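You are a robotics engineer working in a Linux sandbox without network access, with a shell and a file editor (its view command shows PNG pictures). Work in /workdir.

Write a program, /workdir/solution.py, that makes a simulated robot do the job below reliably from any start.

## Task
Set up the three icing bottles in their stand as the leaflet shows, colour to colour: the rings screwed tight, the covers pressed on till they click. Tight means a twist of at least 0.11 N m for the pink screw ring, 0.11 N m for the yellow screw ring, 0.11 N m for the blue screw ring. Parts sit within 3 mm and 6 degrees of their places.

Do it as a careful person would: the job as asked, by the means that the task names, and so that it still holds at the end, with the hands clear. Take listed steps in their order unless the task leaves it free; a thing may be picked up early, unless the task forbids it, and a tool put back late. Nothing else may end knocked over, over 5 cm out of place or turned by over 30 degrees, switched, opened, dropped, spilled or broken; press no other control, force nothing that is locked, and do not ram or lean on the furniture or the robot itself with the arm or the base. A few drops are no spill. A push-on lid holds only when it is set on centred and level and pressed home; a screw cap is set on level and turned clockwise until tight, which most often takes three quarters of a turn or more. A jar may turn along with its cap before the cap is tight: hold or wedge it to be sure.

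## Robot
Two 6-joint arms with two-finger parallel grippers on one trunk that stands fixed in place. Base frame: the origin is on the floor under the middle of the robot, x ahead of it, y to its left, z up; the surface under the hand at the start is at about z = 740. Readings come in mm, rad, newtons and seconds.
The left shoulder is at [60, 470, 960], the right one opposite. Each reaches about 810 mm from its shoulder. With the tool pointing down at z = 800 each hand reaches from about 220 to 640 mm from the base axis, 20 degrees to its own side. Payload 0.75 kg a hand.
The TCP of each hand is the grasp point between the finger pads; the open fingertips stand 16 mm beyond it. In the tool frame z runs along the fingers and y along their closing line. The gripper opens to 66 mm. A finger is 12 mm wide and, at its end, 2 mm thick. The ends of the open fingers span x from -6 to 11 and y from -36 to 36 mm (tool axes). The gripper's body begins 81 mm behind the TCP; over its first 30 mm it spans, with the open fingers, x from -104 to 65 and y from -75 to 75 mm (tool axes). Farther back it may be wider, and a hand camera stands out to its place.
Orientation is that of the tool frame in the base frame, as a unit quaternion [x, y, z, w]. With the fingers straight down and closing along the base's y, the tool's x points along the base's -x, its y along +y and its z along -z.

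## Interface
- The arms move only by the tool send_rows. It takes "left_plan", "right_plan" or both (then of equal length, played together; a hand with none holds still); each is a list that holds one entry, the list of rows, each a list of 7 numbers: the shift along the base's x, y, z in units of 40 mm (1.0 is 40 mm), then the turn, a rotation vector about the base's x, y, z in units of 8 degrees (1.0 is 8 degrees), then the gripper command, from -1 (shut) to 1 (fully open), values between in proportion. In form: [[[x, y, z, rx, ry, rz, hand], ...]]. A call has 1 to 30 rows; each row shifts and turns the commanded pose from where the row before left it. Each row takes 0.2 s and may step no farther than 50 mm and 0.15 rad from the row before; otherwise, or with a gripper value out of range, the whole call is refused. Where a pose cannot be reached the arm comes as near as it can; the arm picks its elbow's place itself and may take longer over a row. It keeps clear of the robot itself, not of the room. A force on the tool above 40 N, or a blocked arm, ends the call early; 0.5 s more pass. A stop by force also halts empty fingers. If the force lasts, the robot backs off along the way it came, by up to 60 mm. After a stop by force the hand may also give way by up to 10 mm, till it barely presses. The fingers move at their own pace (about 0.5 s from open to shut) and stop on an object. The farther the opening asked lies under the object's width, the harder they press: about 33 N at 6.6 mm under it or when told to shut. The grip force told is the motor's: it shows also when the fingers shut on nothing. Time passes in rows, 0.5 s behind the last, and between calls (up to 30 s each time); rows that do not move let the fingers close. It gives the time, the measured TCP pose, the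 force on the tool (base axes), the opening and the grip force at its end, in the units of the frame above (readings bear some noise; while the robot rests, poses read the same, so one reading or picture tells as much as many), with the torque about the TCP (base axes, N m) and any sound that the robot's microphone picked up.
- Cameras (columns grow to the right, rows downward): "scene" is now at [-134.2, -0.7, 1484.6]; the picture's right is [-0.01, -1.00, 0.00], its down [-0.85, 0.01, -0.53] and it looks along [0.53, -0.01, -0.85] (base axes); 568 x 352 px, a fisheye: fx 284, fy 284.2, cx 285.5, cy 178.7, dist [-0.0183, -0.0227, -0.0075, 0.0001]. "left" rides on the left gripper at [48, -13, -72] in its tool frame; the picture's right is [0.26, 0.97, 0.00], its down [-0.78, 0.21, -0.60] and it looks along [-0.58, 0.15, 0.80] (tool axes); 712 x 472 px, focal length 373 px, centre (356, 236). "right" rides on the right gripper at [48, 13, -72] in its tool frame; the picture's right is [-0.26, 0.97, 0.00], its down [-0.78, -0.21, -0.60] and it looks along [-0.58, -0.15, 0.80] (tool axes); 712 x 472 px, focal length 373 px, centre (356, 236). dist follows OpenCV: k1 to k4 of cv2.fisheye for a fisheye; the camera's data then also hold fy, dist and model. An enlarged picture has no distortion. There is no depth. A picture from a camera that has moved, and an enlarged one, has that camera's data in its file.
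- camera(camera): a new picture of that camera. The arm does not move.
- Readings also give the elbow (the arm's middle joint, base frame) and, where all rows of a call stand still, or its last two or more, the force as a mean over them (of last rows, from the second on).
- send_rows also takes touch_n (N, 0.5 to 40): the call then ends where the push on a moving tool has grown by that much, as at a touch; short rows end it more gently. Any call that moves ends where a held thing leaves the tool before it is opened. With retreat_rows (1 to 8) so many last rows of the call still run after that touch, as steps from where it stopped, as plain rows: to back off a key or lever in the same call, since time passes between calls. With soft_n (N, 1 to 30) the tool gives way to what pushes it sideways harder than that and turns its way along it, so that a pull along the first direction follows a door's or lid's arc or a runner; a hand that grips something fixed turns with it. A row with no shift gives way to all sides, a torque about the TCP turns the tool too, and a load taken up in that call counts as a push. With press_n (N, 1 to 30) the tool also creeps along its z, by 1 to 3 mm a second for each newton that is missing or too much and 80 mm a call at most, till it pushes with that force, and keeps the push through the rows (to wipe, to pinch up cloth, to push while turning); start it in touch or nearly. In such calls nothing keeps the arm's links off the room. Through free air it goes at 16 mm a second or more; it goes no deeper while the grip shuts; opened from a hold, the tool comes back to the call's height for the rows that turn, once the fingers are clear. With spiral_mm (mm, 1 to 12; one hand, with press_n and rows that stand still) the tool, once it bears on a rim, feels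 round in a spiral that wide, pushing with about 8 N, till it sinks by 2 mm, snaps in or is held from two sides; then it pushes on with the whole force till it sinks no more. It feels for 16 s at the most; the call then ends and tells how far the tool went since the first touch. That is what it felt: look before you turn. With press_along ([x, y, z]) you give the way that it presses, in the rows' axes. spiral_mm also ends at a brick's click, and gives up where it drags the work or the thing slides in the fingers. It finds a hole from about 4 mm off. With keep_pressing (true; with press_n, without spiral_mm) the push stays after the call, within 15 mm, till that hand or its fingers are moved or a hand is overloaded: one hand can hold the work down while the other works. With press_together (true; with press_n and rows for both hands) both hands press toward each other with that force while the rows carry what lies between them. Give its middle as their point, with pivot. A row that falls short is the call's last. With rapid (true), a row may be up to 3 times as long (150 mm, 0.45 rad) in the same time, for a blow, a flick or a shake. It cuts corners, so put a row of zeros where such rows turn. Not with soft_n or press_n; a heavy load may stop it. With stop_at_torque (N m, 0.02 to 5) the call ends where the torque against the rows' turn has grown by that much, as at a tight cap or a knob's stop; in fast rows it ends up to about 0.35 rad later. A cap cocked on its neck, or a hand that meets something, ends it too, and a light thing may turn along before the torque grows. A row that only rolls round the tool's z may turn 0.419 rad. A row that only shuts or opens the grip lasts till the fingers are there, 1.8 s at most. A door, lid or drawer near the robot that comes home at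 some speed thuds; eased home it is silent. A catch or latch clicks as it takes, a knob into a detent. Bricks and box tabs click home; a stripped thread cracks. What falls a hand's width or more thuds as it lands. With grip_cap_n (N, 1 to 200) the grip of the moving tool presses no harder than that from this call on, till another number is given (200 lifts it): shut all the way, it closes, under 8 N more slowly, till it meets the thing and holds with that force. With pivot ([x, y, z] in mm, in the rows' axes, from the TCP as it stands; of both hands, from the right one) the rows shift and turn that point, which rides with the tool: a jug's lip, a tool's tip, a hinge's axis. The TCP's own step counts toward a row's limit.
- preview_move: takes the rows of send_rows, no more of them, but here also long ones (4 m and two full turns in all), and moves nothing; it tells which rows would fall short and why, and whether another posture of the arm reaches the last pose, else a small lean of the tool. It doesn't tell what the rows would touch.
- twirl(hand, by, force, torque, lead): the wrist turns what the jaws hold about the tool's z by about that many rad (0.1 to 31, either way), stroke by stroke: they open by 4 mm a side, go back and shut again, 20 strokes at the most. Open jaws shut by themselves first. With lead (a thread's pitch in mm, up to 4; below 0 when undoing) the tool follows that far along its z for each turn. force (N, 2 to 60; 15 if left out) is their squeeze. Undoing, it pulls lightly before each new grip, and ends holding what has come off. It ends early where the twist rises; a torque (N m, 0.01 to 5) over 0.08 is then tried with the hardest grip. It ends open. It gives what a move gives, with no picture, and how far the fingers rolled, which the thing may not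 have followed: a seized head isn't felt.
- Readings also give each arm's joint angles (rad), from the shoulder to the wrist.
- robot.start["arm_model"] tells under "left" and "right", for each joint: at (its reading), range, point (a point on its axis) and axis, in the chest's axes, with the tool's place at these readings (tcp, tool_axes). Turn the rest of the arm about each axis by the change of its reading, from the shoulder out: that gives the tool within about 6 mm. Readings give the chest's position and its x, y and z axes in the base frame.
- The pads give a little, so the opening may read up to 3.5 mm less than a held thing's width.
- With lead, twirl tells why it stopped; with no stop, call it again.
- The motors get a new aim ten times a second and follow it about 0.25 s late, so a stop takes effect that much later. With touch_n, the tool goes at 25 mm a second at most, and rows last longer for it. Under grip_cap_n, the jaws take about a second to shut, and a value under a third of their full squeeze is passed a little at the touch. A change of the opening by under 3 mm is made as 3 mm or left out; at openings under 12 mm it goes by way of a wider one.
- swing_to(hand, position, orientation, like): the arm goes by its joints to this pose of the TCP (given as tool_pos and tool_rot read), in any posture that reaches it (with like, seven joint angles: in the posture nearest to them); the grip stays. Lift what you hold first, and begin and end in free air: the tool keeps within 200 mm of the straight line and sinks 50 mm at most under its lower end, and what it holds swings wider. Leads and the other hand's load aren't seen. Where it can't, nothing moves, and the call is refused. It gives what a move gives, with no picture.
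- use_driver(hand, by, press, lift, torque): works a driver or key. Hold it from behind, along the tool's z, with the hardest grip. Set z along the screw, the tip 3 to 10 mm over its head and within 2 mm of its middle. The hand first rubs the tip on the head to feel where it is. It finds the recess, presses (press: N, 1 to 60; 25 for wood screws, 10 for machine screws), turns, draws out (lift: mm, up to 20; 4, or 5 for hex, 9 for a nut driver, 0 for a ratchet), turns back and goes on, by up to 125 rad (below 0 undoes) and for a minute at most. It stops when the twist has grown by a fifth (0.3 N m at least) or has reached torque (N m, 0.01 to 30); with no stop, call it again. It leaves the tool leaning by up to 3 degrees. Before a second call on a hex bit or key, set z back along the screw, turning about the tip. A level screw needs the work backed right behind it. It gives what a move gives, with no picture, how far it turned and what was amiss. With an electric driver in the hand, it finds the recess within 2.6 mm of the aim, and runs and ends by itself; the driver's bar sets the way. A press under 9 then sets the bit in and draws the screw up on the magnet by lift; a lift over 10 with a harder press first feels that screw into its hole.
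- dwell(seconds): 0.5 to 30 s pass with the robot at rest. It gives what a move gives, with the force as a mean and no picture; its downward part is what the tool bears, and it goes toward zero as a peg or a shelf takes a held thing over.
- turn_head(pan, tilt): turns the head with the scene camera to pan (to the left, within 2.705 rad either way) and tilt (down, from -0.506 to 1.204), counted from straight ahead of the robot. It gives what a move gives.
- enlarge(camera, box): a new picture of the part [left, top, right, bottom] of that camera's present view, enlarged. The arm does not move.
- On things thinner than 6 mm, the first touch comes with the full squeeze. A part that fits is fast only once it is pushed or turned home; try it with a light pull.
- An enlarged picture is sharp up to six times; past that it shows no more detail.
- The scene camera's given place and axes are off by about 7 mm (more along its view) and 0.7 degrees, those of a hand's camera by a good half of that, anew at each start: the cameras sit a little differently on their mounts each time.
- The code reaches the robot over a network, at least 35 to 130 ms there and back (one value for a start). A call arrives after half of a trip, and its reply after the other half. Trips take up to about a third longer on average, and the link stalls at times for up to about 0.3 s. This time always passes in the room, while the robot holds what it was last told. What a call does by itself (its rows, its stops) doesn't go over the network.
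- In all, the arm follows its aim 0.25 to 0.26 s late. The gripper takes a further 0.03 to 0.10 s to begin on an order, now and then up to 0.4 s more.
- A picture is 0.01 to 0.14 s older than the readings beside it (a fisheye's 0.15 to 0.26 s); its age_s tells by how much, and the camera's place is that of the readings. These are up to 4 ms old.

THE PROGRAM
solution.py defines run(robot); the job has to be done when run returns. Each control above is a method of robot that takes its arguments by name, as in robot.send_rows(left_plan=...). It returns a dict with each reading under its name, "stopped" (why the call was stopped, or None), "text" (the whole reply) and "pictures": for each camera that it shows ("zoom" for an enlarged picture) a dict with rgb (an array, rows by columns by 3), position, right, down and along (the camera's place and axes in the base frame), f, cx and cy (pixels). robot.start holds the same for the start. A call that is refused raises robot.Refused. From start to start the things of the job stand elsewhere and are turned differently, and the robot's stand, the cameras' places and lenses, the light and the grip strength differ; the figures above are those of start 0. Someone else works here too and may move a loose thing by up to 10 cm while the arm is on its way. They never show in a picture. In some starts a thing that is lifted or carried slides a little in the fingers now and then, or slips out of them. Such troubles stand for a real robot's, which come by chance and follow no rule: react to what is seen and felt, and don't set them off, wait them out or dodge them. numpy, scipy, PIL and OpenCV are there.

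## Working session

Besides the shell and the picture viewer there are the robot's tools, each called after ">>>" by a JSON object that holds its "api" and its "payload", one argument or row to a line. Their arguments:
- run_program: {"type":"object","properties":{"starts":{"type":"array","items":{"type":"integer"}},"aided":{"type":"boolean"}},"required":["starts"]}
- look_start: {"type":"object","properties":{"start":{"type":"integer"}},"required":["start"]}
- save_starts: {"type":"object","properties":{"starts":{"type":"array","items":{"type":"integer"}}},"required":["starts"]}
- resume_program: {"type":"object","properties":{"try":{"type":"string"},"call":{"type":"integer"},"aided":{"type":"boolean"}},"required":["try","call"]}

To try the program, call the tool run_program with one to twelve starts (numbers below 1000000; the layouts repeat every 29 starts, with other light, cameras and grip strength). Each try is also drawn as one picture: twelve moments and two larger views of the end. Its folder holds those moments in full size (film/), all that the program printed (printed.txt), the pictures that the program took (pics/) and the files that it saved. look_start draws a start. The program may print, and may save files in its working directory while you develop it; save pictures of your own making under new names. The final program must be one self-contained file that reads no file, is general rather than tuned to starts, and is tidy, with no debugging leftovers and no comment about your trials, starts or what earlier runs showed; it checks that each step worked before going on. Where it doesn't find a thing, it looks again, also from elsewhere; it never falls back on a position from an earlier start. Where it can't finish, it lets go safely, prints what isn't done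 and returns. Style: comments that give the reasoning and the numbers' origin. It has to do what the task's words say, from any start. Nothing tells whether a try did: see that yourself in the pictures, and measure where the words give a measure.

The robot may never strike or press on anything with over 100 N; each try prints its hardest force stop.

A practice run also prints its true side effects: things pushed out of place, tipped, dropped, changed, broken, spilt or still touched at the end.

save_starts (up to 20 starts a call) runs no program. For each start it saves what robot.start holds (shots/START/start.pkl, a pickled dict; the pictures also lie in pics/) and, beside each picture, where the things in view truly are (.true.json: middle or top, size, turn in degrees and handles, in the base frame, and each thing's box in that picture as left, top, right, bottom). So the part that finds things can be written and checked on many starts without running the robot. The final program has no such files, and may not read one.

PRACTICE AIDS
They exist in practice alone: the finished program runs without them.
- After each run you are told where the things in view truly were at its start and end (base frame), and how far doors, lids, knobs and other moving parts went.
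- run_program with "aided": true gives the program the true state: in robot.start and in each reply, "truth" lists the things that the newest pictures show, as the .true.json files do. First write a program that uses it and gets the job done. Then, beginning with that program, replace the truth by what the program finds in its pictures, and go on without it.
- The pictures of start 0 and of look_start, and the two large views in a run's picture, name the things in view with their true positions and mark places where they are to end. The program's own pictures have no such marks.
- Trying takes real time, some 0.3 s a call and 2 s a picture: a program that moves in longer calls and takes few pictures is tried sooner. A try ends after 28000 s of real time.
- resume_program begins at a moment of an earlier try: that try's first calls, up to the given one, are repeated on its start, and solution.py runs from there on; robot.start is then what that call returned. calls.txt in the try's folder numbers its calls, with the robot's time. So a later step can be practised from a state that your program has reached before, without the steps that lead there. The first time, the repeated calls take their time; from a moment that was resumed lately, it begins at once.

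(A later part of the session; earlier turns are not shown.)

```bash
cd /workdir && ls && cat mk.sh && wc -l src/*.py dev/*.py && cat src/p1_geom.py
```

```text
__pycache__
dev
mk.sh
pics
runs
shots
solution.py
src
start0
tmp
#!/bin/sh
# builds a development solution.py: sources + hooks + the given experiment files
cat src/p[0-9]*.py dev/dbg.py "$@" > solution.py && python3 -m py_compile solution.py
  166 src/p1_geom.py
  217 src/p2_view.py
  114 src/p3_things.py
  287 src/p4_arm.py
  233 src/p5_world.py
   36 dev/base.py
   24 dev/base2.py
   47 dev/dbg.py
   32 dev/e2.py
   24 dev/e3.py
   27 dev/e4.py
   17 dev/e5.py
   11 dev/e6.py
   24 dev/e7.py
   25 dev/kin.py
   21 dev/off.py
   51 dev/shapes.py
   19 dev/viz.py
 1375 total
import itertools

import cv2
import numpy as np
from scipy.optimize import least_squares
from scipy.spatial.transform import Rotation

UP = np.array([0.0, 0.0, 1.0])


# ---------------------------------------------------------------- frames
# A pose is a 4 x 4 matrix in mm. A "step" is six numbers: a shift, then a
# rotation vector about the pose's own origin.

def frame(rotation=None, position=(0, 0, 0)):
    pose = np.eye(4)
    pose[:3, :3] = np.eye(3) if rotation is None else rotation
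    pose[:3, 3] = position
    return pose


def turn(vector):
    return cv2.Rodrigues(np.asarray(vector, float))[0]


def turn_vector(rotation):
    return Rotation.from_matrix(rotation).as_rotvec()


def upright(position, yaw=0.0):
    return frame(turn(UP * yaw), position)


def yaw_of(pose):
    return np.arctan2(pose[1, 0], pose[0, 0])


def lean_of(pose):
    return np.arccos(np.clip(pose[2, 2], -1, 1))


def wrap(angle, period=2 * np.pi):
    return (angle + period / 2) % period - period / 2


def inverse(pose):
    return frame(pose[:3, :3].T, -pose[:3, :3].T @ pose[:3, 3])


def apply(pose, points):
    return np.asarray(points, float) @ pose[:3, :3].T + pose[:3, 3]


def stepped(pose, step):
    return frame(turn(step[3:]) @ pose[:3, :3], pose[:3, 3] + step[:3])


def shifted(pose, shift):
    return frame(pose[:3, :3], pose[:3, 3] + shift)


def step_between(start, end):
    return np.r_[end[:3, 3] - start[:3, 3], turn_vector(end[:3, :3] @ start[:3, :3].T)]


def carry(origin, point):
    """The matrix that restates a step about the origin as a step about the point."""
    matrix = np.eye(6)
    matrix[:3, 3:] = np.cross(np.eye(3), np.asarray(point) - origin).T
    return matrix


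def both(rotation):
    """The matrix that turns both halves of a step."""
    return np.kron(np.eye(2), rotation)


def variances(spread):
    return np.diag(np.square(np.asarray(spread, float)))


def unit(vectors):
    return vectors / np.maximum(np.linalg.norm(vectors, axis=-1, keepdims=True), 1e-9)


# ---------------------------------------------------------------- shapes

class Shape:
    """A solid stacked from level sections, and the lines that it shows.

    A level is (z, radius) for a circle, or (z, radius, half_x, half_y) for a
    rectangle grown by that radius. `creases` numbers the levels whose rim
    shows even inside the outline; `marks` are further lines on level faces,
    each (x, y, *level).
    """
    CORNERS = 48

    def __init__(self, levels, creases=(), marks=(), spacing=1.5):
        self.levels = np.array([tuple(level) + (0,) * (4 - len(level)) for level in levels], float)
        self.height = self.levels[-1, 0]
        self.radius = np.max(self.levels[:, 1] + np.hypot(self.levels[:, 2], self.levels[:, 3]))
        self.mesh = np.array([self.section(*level) for level in self.levels])
        ahead = np.roll(self.mesh, -1, axis=1)
        walls = unit(np.cross(ahead[:-1] - self.mesh[:-1] + ahead[1:] - self.mesh[1:],
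                              self.mesh[1:] - self.mesh[:-1] + ahead[1:] - ahead[:-1]))
        flat = np.tile(UP, (self.CORNERS, 1))
        faces = np.concatenate([[-flat], walls, [flat]])
        edges = []      # start, end, the normals of the two faces that meet there, always shown
        for i, ring in enumerate(self.mesh):
            convex = np.all(faces[i + 1][:, 2] >= faces[i][:, 2] - 1e-6)
            if convex or i in creases:
                edges.append((ring, ahead[i], faces[i], faces[i + 1], i in creases))
        for i, wall in enumerate(walls):
            edges.append((self.mesh[i], self.mesh[i + 1], wall, np.roll(wall, 1, axis=0), False))
        for x, y, *level in marks:
            ring = self.section(*level) + (x, y, 0)
            edges.append((ring, np.roll(ring, -1, axis=0), flat, flat, True))
        rows = []
        for starts, ends, first, second, shown in edges:
            for a, b, n1, n2 in zip(starts, ends, first, second):
                length = np.linalg.norm(b - a)
                count = max(1, round(length / spacing))
                for k in range(count if length > 0.3 else 0):
                    rows.append(np.r_[a + (b - a) * (k + 0.5) / count, (b - a) / length, n1, n2,
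                                      shown, length / count])
        rows = np.array(rows)
        self.points, self.tangents, self.first, self.second = np.split(rows[:, :12], 4, axis=1)
        self.shown, self.lengths = rows[:, 12] > 0, rows[:, 13]
        self.marked = np.all(self.first == self.second, axis=1) & self.shown

    def section(self, z, radius, half_x=0.0, half_y=0.0):
        angle = (np.arange(self.CORNERS) + 0.5) * 2 * np.pi / self.CORNERS
        cos, sin = np.cos(angle), np.sin(angle)
        return np.c_[half_x * np.sign(cos) + radius * cos, half_y * np.sign(sin) + radius * sin,
                     np.full(self.CORNERS, z)]

    def holds(self, points, margin=0.0):
        """Which of these points (own frame) lie in the solid grown by the margin."""
        z = points[..., 2]
        radius, half_x, half_y = (np.interp(z, self.levels[:, 0], self.levels[:, k]) for k in (1, 2, 3))
        x, y = np.abs(points[..., 0]) - half_x, np.abs(points[..., 1]) - half_y
        out = np.hypot(np.maximum(x, 0), np.maximum(y, 0)) + np.minimum(np.maximum(x, y), 0) - radius
        return (out < margin) & (z > -margin) & (z < self.height + margin)

    def lines_seen_from(self, eye):
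        """The samples on the outline and on open creases, for an eye in the own frame."""
        sight = eye - self.points
        first = np.einsum('ij,ij->i', sight, self.first) > 0
        second = np.einsum('ij,ij->i', sight, self.second) > 0
        index = np.flatnonzero((first != second) | (self.shown & first))
        reach = np.geomspace(0.6, self.height + self.radius, 24)
        rays = self.points[index, None] + unit(sight[index])[:, None] * reach[:, None]
        rays[..., 2] += 1.5 * self.marked[index, None]      # a mark may lie a little sunk
        return index[~self.holds(rays, -0.12).any(axis=1)]

    def face_seen_from(self, eye):
        """Points on the side that faces an eye (own frame), well inside the outline."""
        towards = np.arctan2(eye[1], eye[0])
        points = []
        for z in np.linspace(0.15, 0.8, 5) * self.height:
            ring = self.section(z, *(np.interp(z, self.levels[:, 0], self.levels[:, k]) for k in (1, 2, 3)))
            for aside in (-0.6, 0, 0.6):
                way = np.array([np.cos(towards + aside), np.sin(towards + aside), 0])
                points.append(UP * z + 0.85 * np.max(ring @ way) * way)
        return np.array(points)
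```

```bash
cd /workdir && cat src/p2_view.py src/p3_things.py
```

```text
# ---------------------------------------------------------------- pictures

def given_eye(picture):
    """The camera's pose as the robot tells it: x right, y down, z along the view."""
    axes = np.array([picture['right'], picture['down'], picture['along']]).T
    return frame(Rotation.from_matrix(axes).as_matrix(), picture['position'])


def stitched(zooms, f):
    """Enlargements from one standpoint, joined into one picture of focal length f."""
    axes = given_eye(zooms[0])[:3, :3]
    warps, corners = [], []
    for zoom in zooms:
        lens = np.array([[zoom['f'], 0, zoom['cx'] - 0.5], [0, zoom['f'], zoom['cy'] - 0.5], [0, 0, 1]])
        warps.append(np.diag([f, f, 1.0]) @ axes.T @ given_eye(zoom)[:3, :3] @ np.linalg.inv(lens))
        box = np.array([[0, 0], [1, 0], [0, 1], [1, 1.0]]) * zoom['rgb'].shape[1::-1]
        corners.extend(cv2.perspectiveTransform(box[None], warps[-1])[0])
    left, top = np.floor(np.min(corners, axis=0))
    width, height = (np.max(corners, axis=0) - (left, top)).astype(int)
    rgb = np.full((height, width, 3), np.median(zooms[0]['rgb']), np.uint8)
    for zoom, warp in zip(zooms, warps):
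        cv2.warpPerspective(zoom['rgb'], np.array([[1, 0, -left], [0, 1, -top], [0, 0, 1]]) @ warp,
                            (width, height), rgb, cv2.INTER_LINEAR, cv2.BORDER_TRANSPARENT)
    return dict(zooms[0], rgb=rgb, f=f, cx=0.5 - left, cy=0.5 - top)


def sampled(image, pixels):
    """The image's values at pixels of any array shape."""
    flat = pixels.reshape(-1, 2).astype(np.float32)
    block = np.pad(flat, ((0, -len(flat) % 1024), (0, 0))).reshape(-1, 1024, 2)
    values = cv2.remap(image, block, None, cv2.INTER_LINEAR).reshape((-1,) + image.shape[2:])
    return values[:len(flat)].reshape(pixels.shape[:-1] + image.shape[2:])


class Fit:
    """A shape matched to a picture."""

    def __init__(self, pose, support, length, information):
        self.pose = pose
        self.support = support          # share of the visible lines that lie on an edge
        self.length = length            # mm of line in view
        self.information = information  # inverse covariance of a step, from the picture alone


class View:
    """One undistorted picture, with the pose of its camera and its colour edges."""

    def __init__(self, picture, eye, grey=None):
        self.rgb = np.ascontiguousarray(picture['rgb'])
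        self.size = np.array(self.rgb.shape[1::-1])
        self.f = picture['f']
        self.centre = np.array([picture['cx'], picture['cy']]) - 0.5
        self.eye = eye
        self.grey = grey                                      # how the bare table looks
        self.free = np.ones(self.rgb.shape[:2], np.uint8)     # 0 where fingers hide the view
        # Taken relative to its surroundings, an edge counts the same in any
        # light and colour cast. Changes of colour weigh more than changes of
        # brightness, which shadows also make.
        opponent = np.array([[0.33, 0.33, 0.33], [1.2, -1.2, 0], [0.5, 0.5, -1]], np.float32)
        self.smooth = cv2.GaussianBlur(self.rgb.astype(np.float32), (0, 0), 0.9)
        surroundings = cv2.blur(self.smooth, (25, 25)) + 0.35 * float(np.median(self.rgb[::3, ::3]))
        self.slopes = [cv2.transform(cv2.Scharr(self.smooth, cv2.CV_32F, dx, 1 - dx, scale=1 / 32) / surroundings,
                                     opponent) for dx in (1, 0)]
        self.grain = max(float(np.median(np.linalg.norm(self.slopes[0][::3, ::3], axis=2))), 0.002)
        self.edge_maps = {}

    def project(self, points):
        local = apply(inverse(self.eye), points)
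        return self.centre + self.f * local[..., :2] / np.maximum(local[..., 2:], 1.0)

    def scale_at(self, point):
        """Pixels per mm."""
        return self.f / max(apply(inverse(self.eye), point)[2], 30.0)

    def is_open(self, pixels):
        """Which pixels lie in the picture and not on a finger."""
        inside = np.all((pixels > 2) & (pixels < self.size - 3), axis=-1)
        at = np.clip(np.rint(pixels), 0, self.size - 1).astype(int)
        return inside & (self.free[at[..., 1], at[..., 0]] > 0)

    def sees(self, points, others=()):
        """Which points show in the picture, given other things as (shape, pose)."""
        eye = self.eye[:3, 3]
        seen = self.is_open(self.project(points)) & ((points - eye) @ self.eye[:3, 2] > 20)
        for shape, pose in others:
            middle = apply(pose, UP * shape.height / 2)
            size = np.hypot(shape.radius, shape.height / 2) + 1
            ways = unit(eye - points)
            nearest = np.sum((middle - points) * ways, axis=1)
            close = seen & (np.linalg.norm(points + nearest[:, None] * ways - middle, axis=1) < size)
            if close.any():
                reach = np.maximum(nearest[close, None] + np.linspace(-size, size, 48), 1.0)
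                rays = apply(inverse(pose), points[close, None] + ways[close, None] * reach[..., None])
                seen[close] = ~shape.holds(rays, np.where(reach > 5, 0.8, -0.1)).any(axis=1)
        return seen

    def lines(self, shape, pose, others=()):
        """The shape's visible line samples: points, pixels, normals in the picture, lengths."""
        index = shape.lines_seen_from(apply(inverse(pose), self.eye[:3, 3]))
        index = index[self.sees(apply(pose, shape.points[index]), others)]
        points = apply(pose, shape.points[index])
        pixels = self.project(points)
        along = self.project(points + 0.05 * shape.tangents[index] @ pose[:3, :3].T) - pixels
        return points, pixels, unit(along)[:, ::-1] * (1, -1), shape.lengths[index]

    def face(self, shape, pose, others=()):
        points = apply(pose, shape.face_seen_from(apply(inverse(pose), self.eye[:3, 3])))
        return points[self.sees(points, others)]

    def likeness(self, paint, points):
        """How well the picture's colour at each point matches the paint, from 0 to 1."""
        logs = np.log((sampled(self.smooth, self.project(points)) + 3) / (self.grey + 3))
        colours = logs @ np.array([[1 / 3, 1 / 3, 1 / 3], [1, -1, 0], [0, 1, -1]]).T
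        low, high = np.array(paint).T
        outside = np.maximum(np.maximum(low - colours, colours - high), 0) / (0.25, 0.05, 0.07)
        return np.exp(-0.5 * np.sum(outside ** 2, axis=-1))

    def paint_share(self, paint, shape, pose, others=()):
        points = self.face(shape, pose, others)
        return self.likeness(paint, points).mean() if len(points) else 0.0

    def edge_strength(self, pixels, normals):
        """The colour slope across each line less half that along it, in units of the grain.

        `pixels` holds a row of trial places for each of the normals.
        """
        dx, dy = (sampled(slope, pixels) for slope in self.slopes)
        nx, ny = (normals[:, k, None, None].astype(np.float32) for k in (0, 1))
        across = np.linalg.norm(dx * nx + dy * ny, axis=2)
        along = np.linalg.norm(dx * ny - dy * nx, axis=2)
        return np.maximum(across - 0.5 * along, 0) / self.grain * self.is_open(pixels)

    def edge_near(self, pixels, reach):
        """How clear an edge lies within `reach` pixels of each place, from 0 to 1."""
        if reach not in self.edge_maps:
            square = sum(np.einsum('ijk,ijk->ij', slope, slope) for slope in self.slopes) / self.grain ** 2
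            self.edge_maps[reach] = cv2.dilate(square / (square + 50), np.ones((2 * reach + 1,) * 2))
        return sampled(self.edge_maps[reach], pixels)

    def nearest_edges(self, pixels, normals, width):
        """For each line sample: how far along its normal the edge lies, and how clear it is."""
        offsets = np.linspace(-2.5 * width, 2.5 * width, 31)
        strength = self.edge_strength(pixels[:, None] + normals[:, None] * offsets[:, None], normals)
        before, peak, after = strength[:, :-2], strength[:, 1:-1], strength[:, 2:]
        merit = ((peak >= before) & (peak > after)) * peak / (peak + 8) \
            * np.exp(-0.5 * (offsets[1:-1] / width) ** 2)
        row, best = np.arange(len(pixels)), merit.argmax(axis=1)
        before, peak, after = before[row, best], peak[row, best], after[row, best]
        fine = np.clip(0.5 * (after - before) / np.maximum(2 * peak - before - after, 1e-6), -1, 1)
        clear = peak ** 2 / (peak ** 2 + 9) * (merit[row, best] > 0)
        return offsets[best + 1] + fine * (offsets[1] - offsets[0]), clear

    def pixel_shift(self, points, normals, origin):
        """How far each sample moves along its normal for a step about the origin."""
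        local = apply(inverse(self.eye), points)
        depth = local[:, 2:]
        pull = np.c_[normals, -np.sum(normals * local[:, :2], axis=1, keepdims=True) / depth] \
            * self.f / depth @ self.eye[:3, :3].T
        return np.c_[pull, np.cross(points - origin, pull)]

    def candidates(self, shape, paint, pose, reach, count):
        """Level shifts of the pose, up to `reach` mm along x and y, with the paint inside and edges around."""
        eye = apply(inverse(pose), self.eye[:3, 3])
        face = apply(pose, shape.face_seen_from(eye))
        outline = apply(pose, shape.points[shape.lines_seen_from(eye)])
        outline = outline[np.linspace(0, len(outline) - 1, 24).astype(int)]
        xs, ys = (np.arange(-r, r + 1, 3.0) for r in np.broadcast_to(reach, 2))
        shifts = np.stack(np.meshgrid(xs, ys, [0.0], indexing='ij'), axis=-1)[:, :, 0]
        score = self.likeness(paint, face[len(face) // 2] + shifts)
        likely = score > 0.05
        places = shifts[likely][:, None]
        if not len(places):
            return []
        slack = int(np.ceil(1.5 * self.scale_at(pose[:3, 3])))
        score[~likely] = 0
        score[likely] = self.likeness(paint, face + places).mean(axis=1) \
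            * self.edge_near(self.project(outline + places), slack).mean(axis=1)
        peaks = (score >= cv2.dilate(score, np.ones((5, 5)))) & (score > 0.15)
        best = np.argsort(-score[peaks])[:count]
        return [shifted(pose, shift) for shift in shifts[peaks][best]]

    def search(self, shape, pose, reach, axes=np.eye(3)[:2], others=()):
        """The pose, shifted up to `reach` mm along two axes, whose lines meet the most edges."""
        points, pixels, normals, lengths = self.lines(shape, pose, others)
        if len(points) < 10:
            return pose
        few = slice(None, None, 1 + len(points) // 130)
        pitch = 1.8 / self.scale_at(points.mean(axis=0))
        ticks = np.linspace(-reach, reach, min(2 * int(reach / pitch) + 3, 61))
        shifts = np.array(list(itertools.product(ticks, ticks))) @ axes
        strength = self.edge_strength(self.project(points[few, None] + shifts), normals[few])
        score = lengths[few] @ (strength ** 2 / (strength ** 2 + 16))
        score *= 1 - 0.1 * np.sum(shifts ** 2, axis=1) / reach ** 2
        return shifted(pose, shifts[score.argmax()])

    def fit(self, shape, pose, covariance, others=(), width=4.0):
        """Draws the shape's lines onto the nearest edges, by a step of about this covariance."""
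        prior, stiffness = pose, np.linalg.inv(covariance)
        for width in np.geomspace(width, 1.2, 8):
            points, pixels, normals, lengths = self.lines(shape, pose, others)
            if len(points) < 8:
                return Fit(pose, 0.0, 0.0, np.zeros((6, 6)))
            miss, clear = self.nearest_edges(pixels, normals, width)
            rows = self.pixel_shift(points, normals, pose[:3, 3])
            away = step_between(pose, prior)
            step = np.zeros(6)
            for _ in range(3):
                # Neighbouring samples err together: about 4 mm of line count
                # as one reading that is good to half a pixel.
                weight = lengths * clear / (1 + ((miss - rows @ step) / (0.6 * width)) ** 2) ** 2
                information = rows.T @ (rows * weight[:, None])
                step = np.linalg.solve(information + stiffness, rows.T @ (weight * miss) + stiffness @ away)
            pose = stepped(pose, step)
        support = lengths @ (clear * (np.abs(miss - rows @ step) < 1.5)) / lengths.sum()
        return Fit(pose, support, lengths.sum(), information)


# ---------------------------------------------------------------- the things of the job
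# Sizes are in mm and were measured on enlarged pictures of the parts.

TABLE = 740.0           # the task's height of the table
BOARD = TABLE + 14      # the top of the two boards that the parts are laid out on
COLOURS = ('pink', 'yellow', 'blue')
NOZZLE_OF = {'pink': 'silver', 'yellow': 'gold', 'blue': 'black'}       # the leaflet's step 4
POCKET_X = {'pink': -80.0, 'yellow': 0.0, 'blue': 80.0}     # along the stand, as its dots show
DOT_Y = -39.0


def rounded_box(half_x, half_y, height, radius):
    x, y = half_x - radius, half_y - radius
    return [(0, 0.1, x, y), (0.3 * radius, 0.7 * radius, x, y), (radius, radius, x, y),
            (height - radius, radius, x, y), (height - 0.3 * radius, 0.7 * radius, x, y), (height, 0.1, x, y)]


def nozzle(shoulder, at_28, tip, creases=()):
    return Shape([(0, 11), (0.8, 11), (0.81, 9.2), (shoulder, 9.1), (28, at_28), (34, tip)], creases, spacing=1)


STAND = Shape(rounded_box(125, 55, 40, 3), spacing=3,
              marks=[(x, DOT_Y, 40.3, 8) for x in POCKET_X.values()]
              + [(x, 0, 39, 0.1, 19.3, 19.3) for x in POCKET_X.values()])
DOT = Shape([(0, 8), (0.3, 8)])
BOTTLE = Shape(rounded_box(18, 18, 64, 3) + [(64.01, 14), (69, 11.9), (80.5, 11.9), (82, 11.3)],
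               creases=[9], marks=[(0, 0, 81, 8.5)], spacing=2)
COUPLER = Shape([(0, 8), (10, 8), (10.01, 11.5), (13, 11.5), (13.01, 7.8), (21, 7.8), (24, 6.25)],
                creases=[3], marks=[(0, 0, 24, 4.85)], spacing=1)
NOZZLES = {'silver': nozzle(11, 3.8, 1.9, creases=[2]), 'gold': nozzle(12, 5.8, 3.9), 'black': nozzle(12.4, 7.1, 5.4)}
RING = Shape([(0, 16.2), (3, 16.4), (16.8, 16.4), (18.9, 15.4), (18.91, 11.8), (24.4, 11.8), (25.2, 11.1)],
             marks=[(0, 0, 25.2, 9.8)])
COVER = Shape([(0, 15), (32, 15), (36, 13.3)], creases=[2])

# A paint is a box of colours relative to the bare table, in natural logarithms:
# brightness, red over green, green over blue. Lit and shaded sides both fit in.
PLASTIC = {'pink': ((-0.7, 0.3), (0.42, 0.7), (-0.28, -0.05)),
           'yellow': ((-1.0, 0.0), (0.1, 0.29), (1.0, 2.3)),
           'blue': ((-1.0, 0.0), (-0.75, -0.2), (-0.62, -0.35))}
PALE = {'pink': ((-0.5, 0.3), (0.26, 0.46), (-0.15, 0.02)),
        'yellow': ((-0.5, 0.3), (0.06, 0.19), (0.48, 0.8)),
        'blue': ((-0.6, 0.2), (-0.33, -0.12), (-0.28, -0.1))}
METAL = {'silver': ((-0.7, 0.1), (0.0, 0.24), (0.0, 0.33)),
         'gold': ((-1.5, -0.5), (0.2, 0.55), (1.0, 2.8)),
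         'black': ((-3.0, -1.4), (-0.1, 0.4), (-0.1, 0.55))}
WHITE = ((-0.3, 0.5), (-0.02, 0.11), (-0.02, 0.14))
WALNUT = ((-1.5, -0.4), (0.2, 0.45), (0.12, 0.45))


class Placed:
    """A pose that the belief may correct."""

    def __init__(self, pose=None):
        self.pose = pose

    def correct(self, step):
        self.pose = stepped(self.pose, step)


class Thing(Placed):
    """A part of the set. Its pose is that of the middle of its underside."""

    def __init__(self, name, shape, paint, levels=(BOARD, TABLE)):
        super().__init__()
        self.name, self.shape, self.paint = name, shape, paint
        self.levels = levels        # the heights at which it may stand loose
        self.round = not shape.levels[:, 2].any()


class Belief:
    """How unsure the poses and the calibration are, and how their errors go together.

    This is a Kalman filter. Each member has six errors. A measurement is
    described by links: for each member a matrix that takes its errors to the
    measured step.
    """

    def __init__(self):
        self.slots = {}
        self.covariance = np.zeros((0, 0))

    def fade(self, member, keep, spread):
        """Keeps a share of what is known of the member and adds new doubt."""
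        if member not in self.slots:
            self.slots[member] = slice(len(self.covariance), len(self.covariance) + 6)
            self.covariance = np.pad(self.covariance, (0, 6))
        slot = self.slots[member]
        self.covariance[slot] *= keep
        self.covariance[:, slot] *= keep
        self.covariance[slot, slot] += variances(spread)

    def rows(self, links):
        rows = np.zeros((6, len(self.covariance)))
        for member, matrix in links.items():
            rows[:, self.slots[member]] = matrix
        return rows

    def doubt(self, links):
        rows = self.rows(links)
        return rows @ self.covariance @ rows.T

    def weight(self, links, information):
        """The inverse covariance of a measured step; the information may be singular."""
        return information @ np.linalg.inv(np.eye(6) + self.doubt(links) @ information)

    def learn(self, links, miss, information):
        shared = self.covariance @ self.rows(links).T
        gain = shared @ self.weight(links, information)
        self.covariance -= gain @ shared.T
        self.covariance = (self.covariance + self.covariance.T) / 2
        for member, slot in self.slots.items():
            member.correct(gain[slot] @ miss)
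```

```bash
cd /workdir && cat src/p4_arm.py
```

```text
# ---------------------------------------------------------------- the arms

class Trouble(Exception):
    """A step did not go as planned."""


def pointing(azimuth, tilt):
    """Tool axes with the fingers down, leaning ahead by tilt, closing level and across the azimuth."""
    return turn(UP * azimuth) @ turn((0, -tilt, 0)) @ np.diag([-1.0, 1.0, -1.0])


class Chain:
    """The geometry of one arm."""
    JOINTS = [0, 1, 3, 4, 5, 6]     # the third reading belongs to no joint
    REACH = 592.0                   # shoulder to wrist; stretched out it is 606
    LEAST_BEND = 0.45               # a straighter wrist makes the forearm spin

    def __init__(self, start, hand):
        model = start['arm_model'][hand]
        chest = frame(np.array(start['chest axes']).T, start['chest position'])
        self.rest, self.limits, points, axes = (np.array(model[key])[self.JOINTS]
                                                for key in ('at', 'range', 'point', 'axis'))
        self.points, self.axes = apply(chest, points), unit(axes @ chest[:3, :3].T)
        self.tool = chest @ frame(Rotation.from_matrix(np.array(model['tool_axes']).T).as_matrix(), model['tcp'])
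        self.shoulder = self.points[1]
        self.wrist = apply(inverse(self.tool), self.points[4])

    def forward(self, joints):
        """The tool's pose, and a point and the direction of each joint's axis."""
        rotation, shift, points, axes = np.eye(3), np.zeros(3), [], []
        for point, axis, angle in zip(self.points, self.axes, joints - self.rest):
            points.append(rotation @ point + shift)
            axes.append(rotation @ axis)
            rotation = rotation @ turn(axis * angle)
            shift = points[-1] - rotation @ point
        return frame(rotation, shift) @ self.tool, np.array(points), np.array(axes)

    def pose(self, joints):
        return self.forward(joints)[0]

    def jacobian(self, joints, point):
        """The step about the point for a radian of each joint."""
        _, points, axes = self.forward(joints)
        return np.vstack([np.cross(axes, point - points).T, axes.T])

    def solve(self, pose, joints):
        """The joint angles for a pose, in the posture of the given ones."""
        weights = np.array([1, 1, 1, 200, 200, 200.0])
        for _ in range(40):
            reached, points, axes = self.forward(joints)
            miss = step_between(reached, pose) * weights
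            if np.abs(miss).max() < 0.01:
                break
            rows = np.vstack([np.cross(axes, reached[:3, 3] - points).T, axes.T]) * weights[:, None]
            step = np.linalg.solve(rows.T @ rows + np.eye(6), rows.T @ miss)
            joints = joints + step * min(1, 0.3 / np.abs(step).max())
        return joints

    def stretch(self, pose):
        return np.linalg.norm(apply(pose, self.wrist) - self.shoulder)

    def bearing(self, point):
        return np.arctan2(point[1] - self.shoulder[1], point[0] - self.shoulder[0])

    def posture(self, pose):
        """Joint angles for the pose with the elbow up and the wrist bent down, or None."""
        if not 200 < self.stretch(pose) < self.REACH:
            return None
        guess = np.array([self.rest[0], 0.5, 1.2, 0, 1.2, 0])
        guess[0] += self.axes[0, 2] * wrap(self.bearing(apply(pose, self.wrist)) - self.bearing(self.points[4]))
        guess[5] = turn_vector(self.pose(guess)[:3, :3].T @ pose[:3, :3]) @ self.tool[:3, :3].T @ self.axes[5]
        joints = self.solve(pose, guess)
        fits = np.abs(step_between(self.pose(joints), pose)).max() < 0.02 and joints[4] > self.LEAST_BEND \
            and np.all((joints > self.limits[:, 0] + 0.1) & (joints < self.limits[:, 1] - 0.1))
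        return joints if fits else None


class Fingers:
    """The two wedge fingers in the tool frame, as measured in the hand pictures.

    Corners are (x, distance outward from the opening, z).
    """
    TIP = [(8.1, 0, 16), (8.1, 1.8, 16), (-1.6, 0, 16), (-1.6, 1.8, 16)]
    WEDGE = TIP + [(20.5, 6.2, -48), (20.5, 30, -48), (-23.6, 6.2, -48), (-23.6, 30, -48)]
    KNUCKLE = [(x, y, z) for x, z in ((17, -26), (27, -33), (31, -42), (31, -60), (0, -60)) for y in (4.5, 42)]
    EDGES = [((8.1, 1.8, 16), (14.25, 14.9, -14)), ((8.1, -0.05, 16), (-1.6, -0.05, 16)),
             ((-1.6, -0.05, 16), (-17.4, 4.3, -30))]

    def __init__(self, opening):
        self.opening = opening
        shares = np.linspace(0.12, 0.88, 12)[:, None]
        ends = [pair for edge in self.EDGES for pair in self.sides(edge)]
        self.points = np.vstack([a + (b - a) * shares for a, b in ends])
        self.tangents = np.repeat([unit(b - a) for a, b in ends], len(shares), axis=0)
        self.lengths = np.repeat([np.linalg.norm(b - a) / 15 for a, b in ends], len(shares))

    def sides(self, corners):
        return [(np.array(corners) + (0, self.opening / 2, 0)) * (1, side, 1) for side in (1, -1)]

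    def lines_seen_from(self, eye):
        """From 40 mm of opening on, the hand's camera sees all these edges."""
        return np.arange(len(self.points))

    def hide(self, view, tool):
        for corners in self.sides(self.WEDGE) + self.sides(self.KNUCKLE):
            hull = cv2.convexHull(np.rint(view.project(apply(tool, corners))).astype(np.int32))
            cv2.fillConvexPoly(view.free, hull, 0)
        view.free = cv2.erode(view.free, np.ones((7, 7)))


class Angles:
    """Six joint errors that the belief may correct."""

    def __init__(self):
        self.value = np.zeros(6)

    def correct(self, step):
        self.value = self.value + step


class Arm:
    """One arm with its camera. All poses here are true ones: the readings' errors are taken out.

    Friction holds each joint a little behind its aim, to the one side or the
    other. The rows add this slack, so the arm stops where it is meant to.
    """
    SLACK = np.array([2.5, 19, 5, 3.5, 5, 3]) / 1000    # rad, measured on slow moves there and back
    LEAST = np.array([0.5, 1.2, 0.7, 1.2, 1.2, 3]) / 1000   # rad: smaller moves are left out
    PLAY = np.array([0.7, 0.8, 1, 2, 2, 2]) / 1000      # rad: error that changes from place to place

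    def __init__(self, robot, hand, belief):
        self.robot, self.hand, self.belief = robot, hand, belief
        self.chain = Chain(robot.start, hand)
        self.joints = self.chain.rest.copy()
        self.slack, self.widths = np.zeros(6), self.SLACK.copy()
        self.opening = self.asked_opening = robot.start[hand + '_opening']
        self.reply = robot.start
        self.grey = None
        self.given_mount = inverse(self.chain.tool) @ given_eye(robot.start['pictures'][hand])
        self.offsets, self.play, self.mount = Angles(), Angles(), Placed(self.given_mount)
        # The task gives 2 to 6 degrees for the tool, most of it in the wrist,
        # and about 4 mm and 0.4 degrees for the camera on its mount.
        belief.fade(self.offsets, 0, np.radians([1, 0.7, 0.7, 2, 1.5, 3.5]))
        belief.fade(self.play, 0, self.PLAY)
        belief.fade(self.mount, 0, [3, 3, 3, 0.005, 0.005, 0.005])

    # ---- where it is

    def true_joints(self):
        return self.joints + self.offsets.value + self.play.value

    def tool(self):
        return self.chain.pose(self.true_joints())

    def eye(self):
        return self.tool() @ self.mount.pose

    def links(self, point):
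        """How the calibration's errors shift what the camera shows at the point."""
        joints = -self.chain.jacobian(self.true_joints(), point)
        return {self.offsets: joints, self.play: joints,
                self.mount: -carry(self.eye()[:3, 3], point) @ both(self.tool()[:3, :3])}

    def call(self, name, **arguments):
        """Calls the robot and takes in the readings."""
        self.reply = reply = getattr(self.robot, name)(**arguments)
        before = self.joints
        # The position is read to 0.1 mm, the angles only to a milliradian: both are weighed.
        joints = np.array(reply[self.hand + '_joint angles'])[Chain.JOINTS]
        read = frame(Rotation.from_quat(reply[self.hand + '_tool_rot']).as_matrix(), reply[self.hand + '_tool_pos'])
        pose = self.chain.pose(joints)
        weights = 1 / np.array([0.12, 0.12, 0.12, 0.0012, 0.0012, 0.0012])
        rows = self.chain.jacobian(joints, pose[:3, 3]) * weights[:, None]
        self.joints = joints + np.linalg.solve(rows.T @ rows + np.eye(6) / 0.0006 ** 2,
                                               rows.T @ (step_between(pose, read) * weights))
        self.opening = reply[self.hand + '_opening']
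        keep = np.exp(-np.linalg.norm(self.joints - before) / 0.3 - 0.03)
        self.play.value = self.play.value * keep
        self.belief.fade(self.play, keep, self.PLAY * np.sqrt(1 - keep ** 2))
        return reply

    def view(self, masked=True):
        picture = self.robot.camera(camera=self.hand)['pictures'][self.hand]
        self.joints = self.chain.solve(given_eye(picture) @ inverse(self.given_mount), self.joints)
        view = View(picture, self.eye(), self.grey)
        if masked:
            Fingers(self.opening).hide(view, self.tool())
        return view

    # ---- moving

    def send(self, steps, **options):
        """Sends steps of the aim as rows, split where they are too long for one."""
        rows = []
        for step in steps:
            parts = int(max(np.linalg.norm(step[:3]) / 48, np.linalg.norm(step[3:]) / 0.14)) + 1
            row = np.r_[step[:3] / 40 / parts, np.degrees(step[3:]) / 8 / parts, self.asked_opening / 33 - 1]
            rows += [row.tolist()] * parts
        for first in range(0, len(rows), 30):
            reply = self.call('send_rows', **{self.hand + '_plan': [rows[first:first + 30]]}, **options)
            if reply['stopped']:
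                break
        return reply

    def follow(self, path, **options):
        """Goes through a list of true joint angles, one row each."""
        start, errors = self.joints, self.offsets.value + self.play.value
        here, slack, ways = start, self.slack, np.zeros(6)
        aims = [self.chain.pose(here + slack)]
        for joints in path:
            moves = np.abs(joints - errors - here) > self.LEAST
            ways = np.where(moves, np.sign(joints - errors - here), ways)
            here = np.where(moves, joints - errors, here)
            slack = np.where(moves, ways * np.maximum(self.widths, ways * slack), slack)
            aims.append(self.chain.pose(here + slack))
        reply = self.send([step_between(*pair) for pair in zip(aims, aims[1:])], **options)
        # A joint that has moved stands at the edge of its slack; one that has
        # not has taken up the whole change of its aim.
        left = slack + here - self.joints
        moved = (self.joints - start) * ways > 0.001
        if reply['stopped']:
            self.slack = np.zeros(6)
        elif np.abs(here - start).max() > 0.12:
            self.slack = np.where(ways != 0, ways * self.widths, np.clip(left, -self.widths, self.widths))
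        else:
            turned = moved & (ways * self.slack < 0)
            self.widths = np.clip(self.widths + 0.2 * turned * (ways * left - self.widths),
                                  0.6 * self.SLACK, 1.6 * self.SLACK)
            self.slack = np.clip(np.where(moved, (left + ways * self.widths) / 2, left),
                                 -self.widths - 0.003, self.widths + 0.003)
        return reply

    def line_to(self, pose, pace, start=None):
        """Joint angles along the straight line to the pose, `pace` mm apart."""
        joints = self.true_joints() if start is None else start
        begin = self.chain.pose(joints)
        step = step_between(begin, pose)
        count = int(max(np.linalg.norm(step[:3]), 250 * np.linalg.norm(step[3:])) / pace) + 1
        path = []
        for k in range(1, count + 1):
            joints = self.chain.solve(stepped(begin, step * k / count), joints)
            path.append(joints)
        return path

    def slide(self, pose, pace=10.0, **options):
        return self.follow(self.line_to(pose, pace), **options)

    def raised(self, pose, height):
        """The pose lifted to the height, drawn in toward the shoulder if the arm is too short for that."""
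        pose = shifted(pose, UP * max(height - pose[2, 3], 0))
        inward = unit((self.chain.shoulder - pose[:3, 3]) * (1, 1, 0))
        while self.chain.stretch(pose) > Chain.REACH + 3:
            pose = shifted(pose, 2 * inward)
        return pose

    def travel(self, pose, height):
        """Rises to the height, swings over by the joints and comes down to the pose."""
        path = self.line_to(self.raised(self.tool(), height), 20)
        end = self.chain.posture(pose)
        if end is None:
            raise Trouble(f'the {self.hand} arm does not reach that place')
        over = self.chain.solve(self.raised(pose, height), end)
        count = int(np.max(np.abs(over - path[-1]) / (0.06, 0.06, 0.08, 0.11, 0.11, 0.11))) + 1
        path += list(np.linspace(path[-1], over, count + 1)[1:])
        return self.follow(path + self.line_to(pose, 15, over))

    def settle(self, pose, point, within=0.5):
        """Corrects the pose till the point (tool frame) is this near its place, seen from above.

        The shoulder has by far the most slack, so it is spared.
        """
        for _ in range(6):
            tool, joints = self.tool(), self.true_joints()
            place = apply(tool, point)
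            miss = np.r_[apply(pose, point) - place, step_between(tool, pose)[3:]]
            if np.hypot(*miss[:2]) < within and abs(miss[2]) < 3 * within and np.linalg.norm(miss[3:]) < 0.02:
                break
            weights = np.array([1, 1, 0.4, 40, 40, 40])
            rows = self.chain.jacobian(joints, place) * weights[:, None]
            spare = variances([20, 150 if abs(miss[2]) < 3 * within else 20, 20, 20, 20, 10])
            self.follow([joints + np.linalg.solve(rows.T @ rows + spare, rows.T @ (miss * weights))])

    def grip(self, opening, **options):
        self.asked_opening = opening
        return self.send([np.zeros(6)], **options)
```

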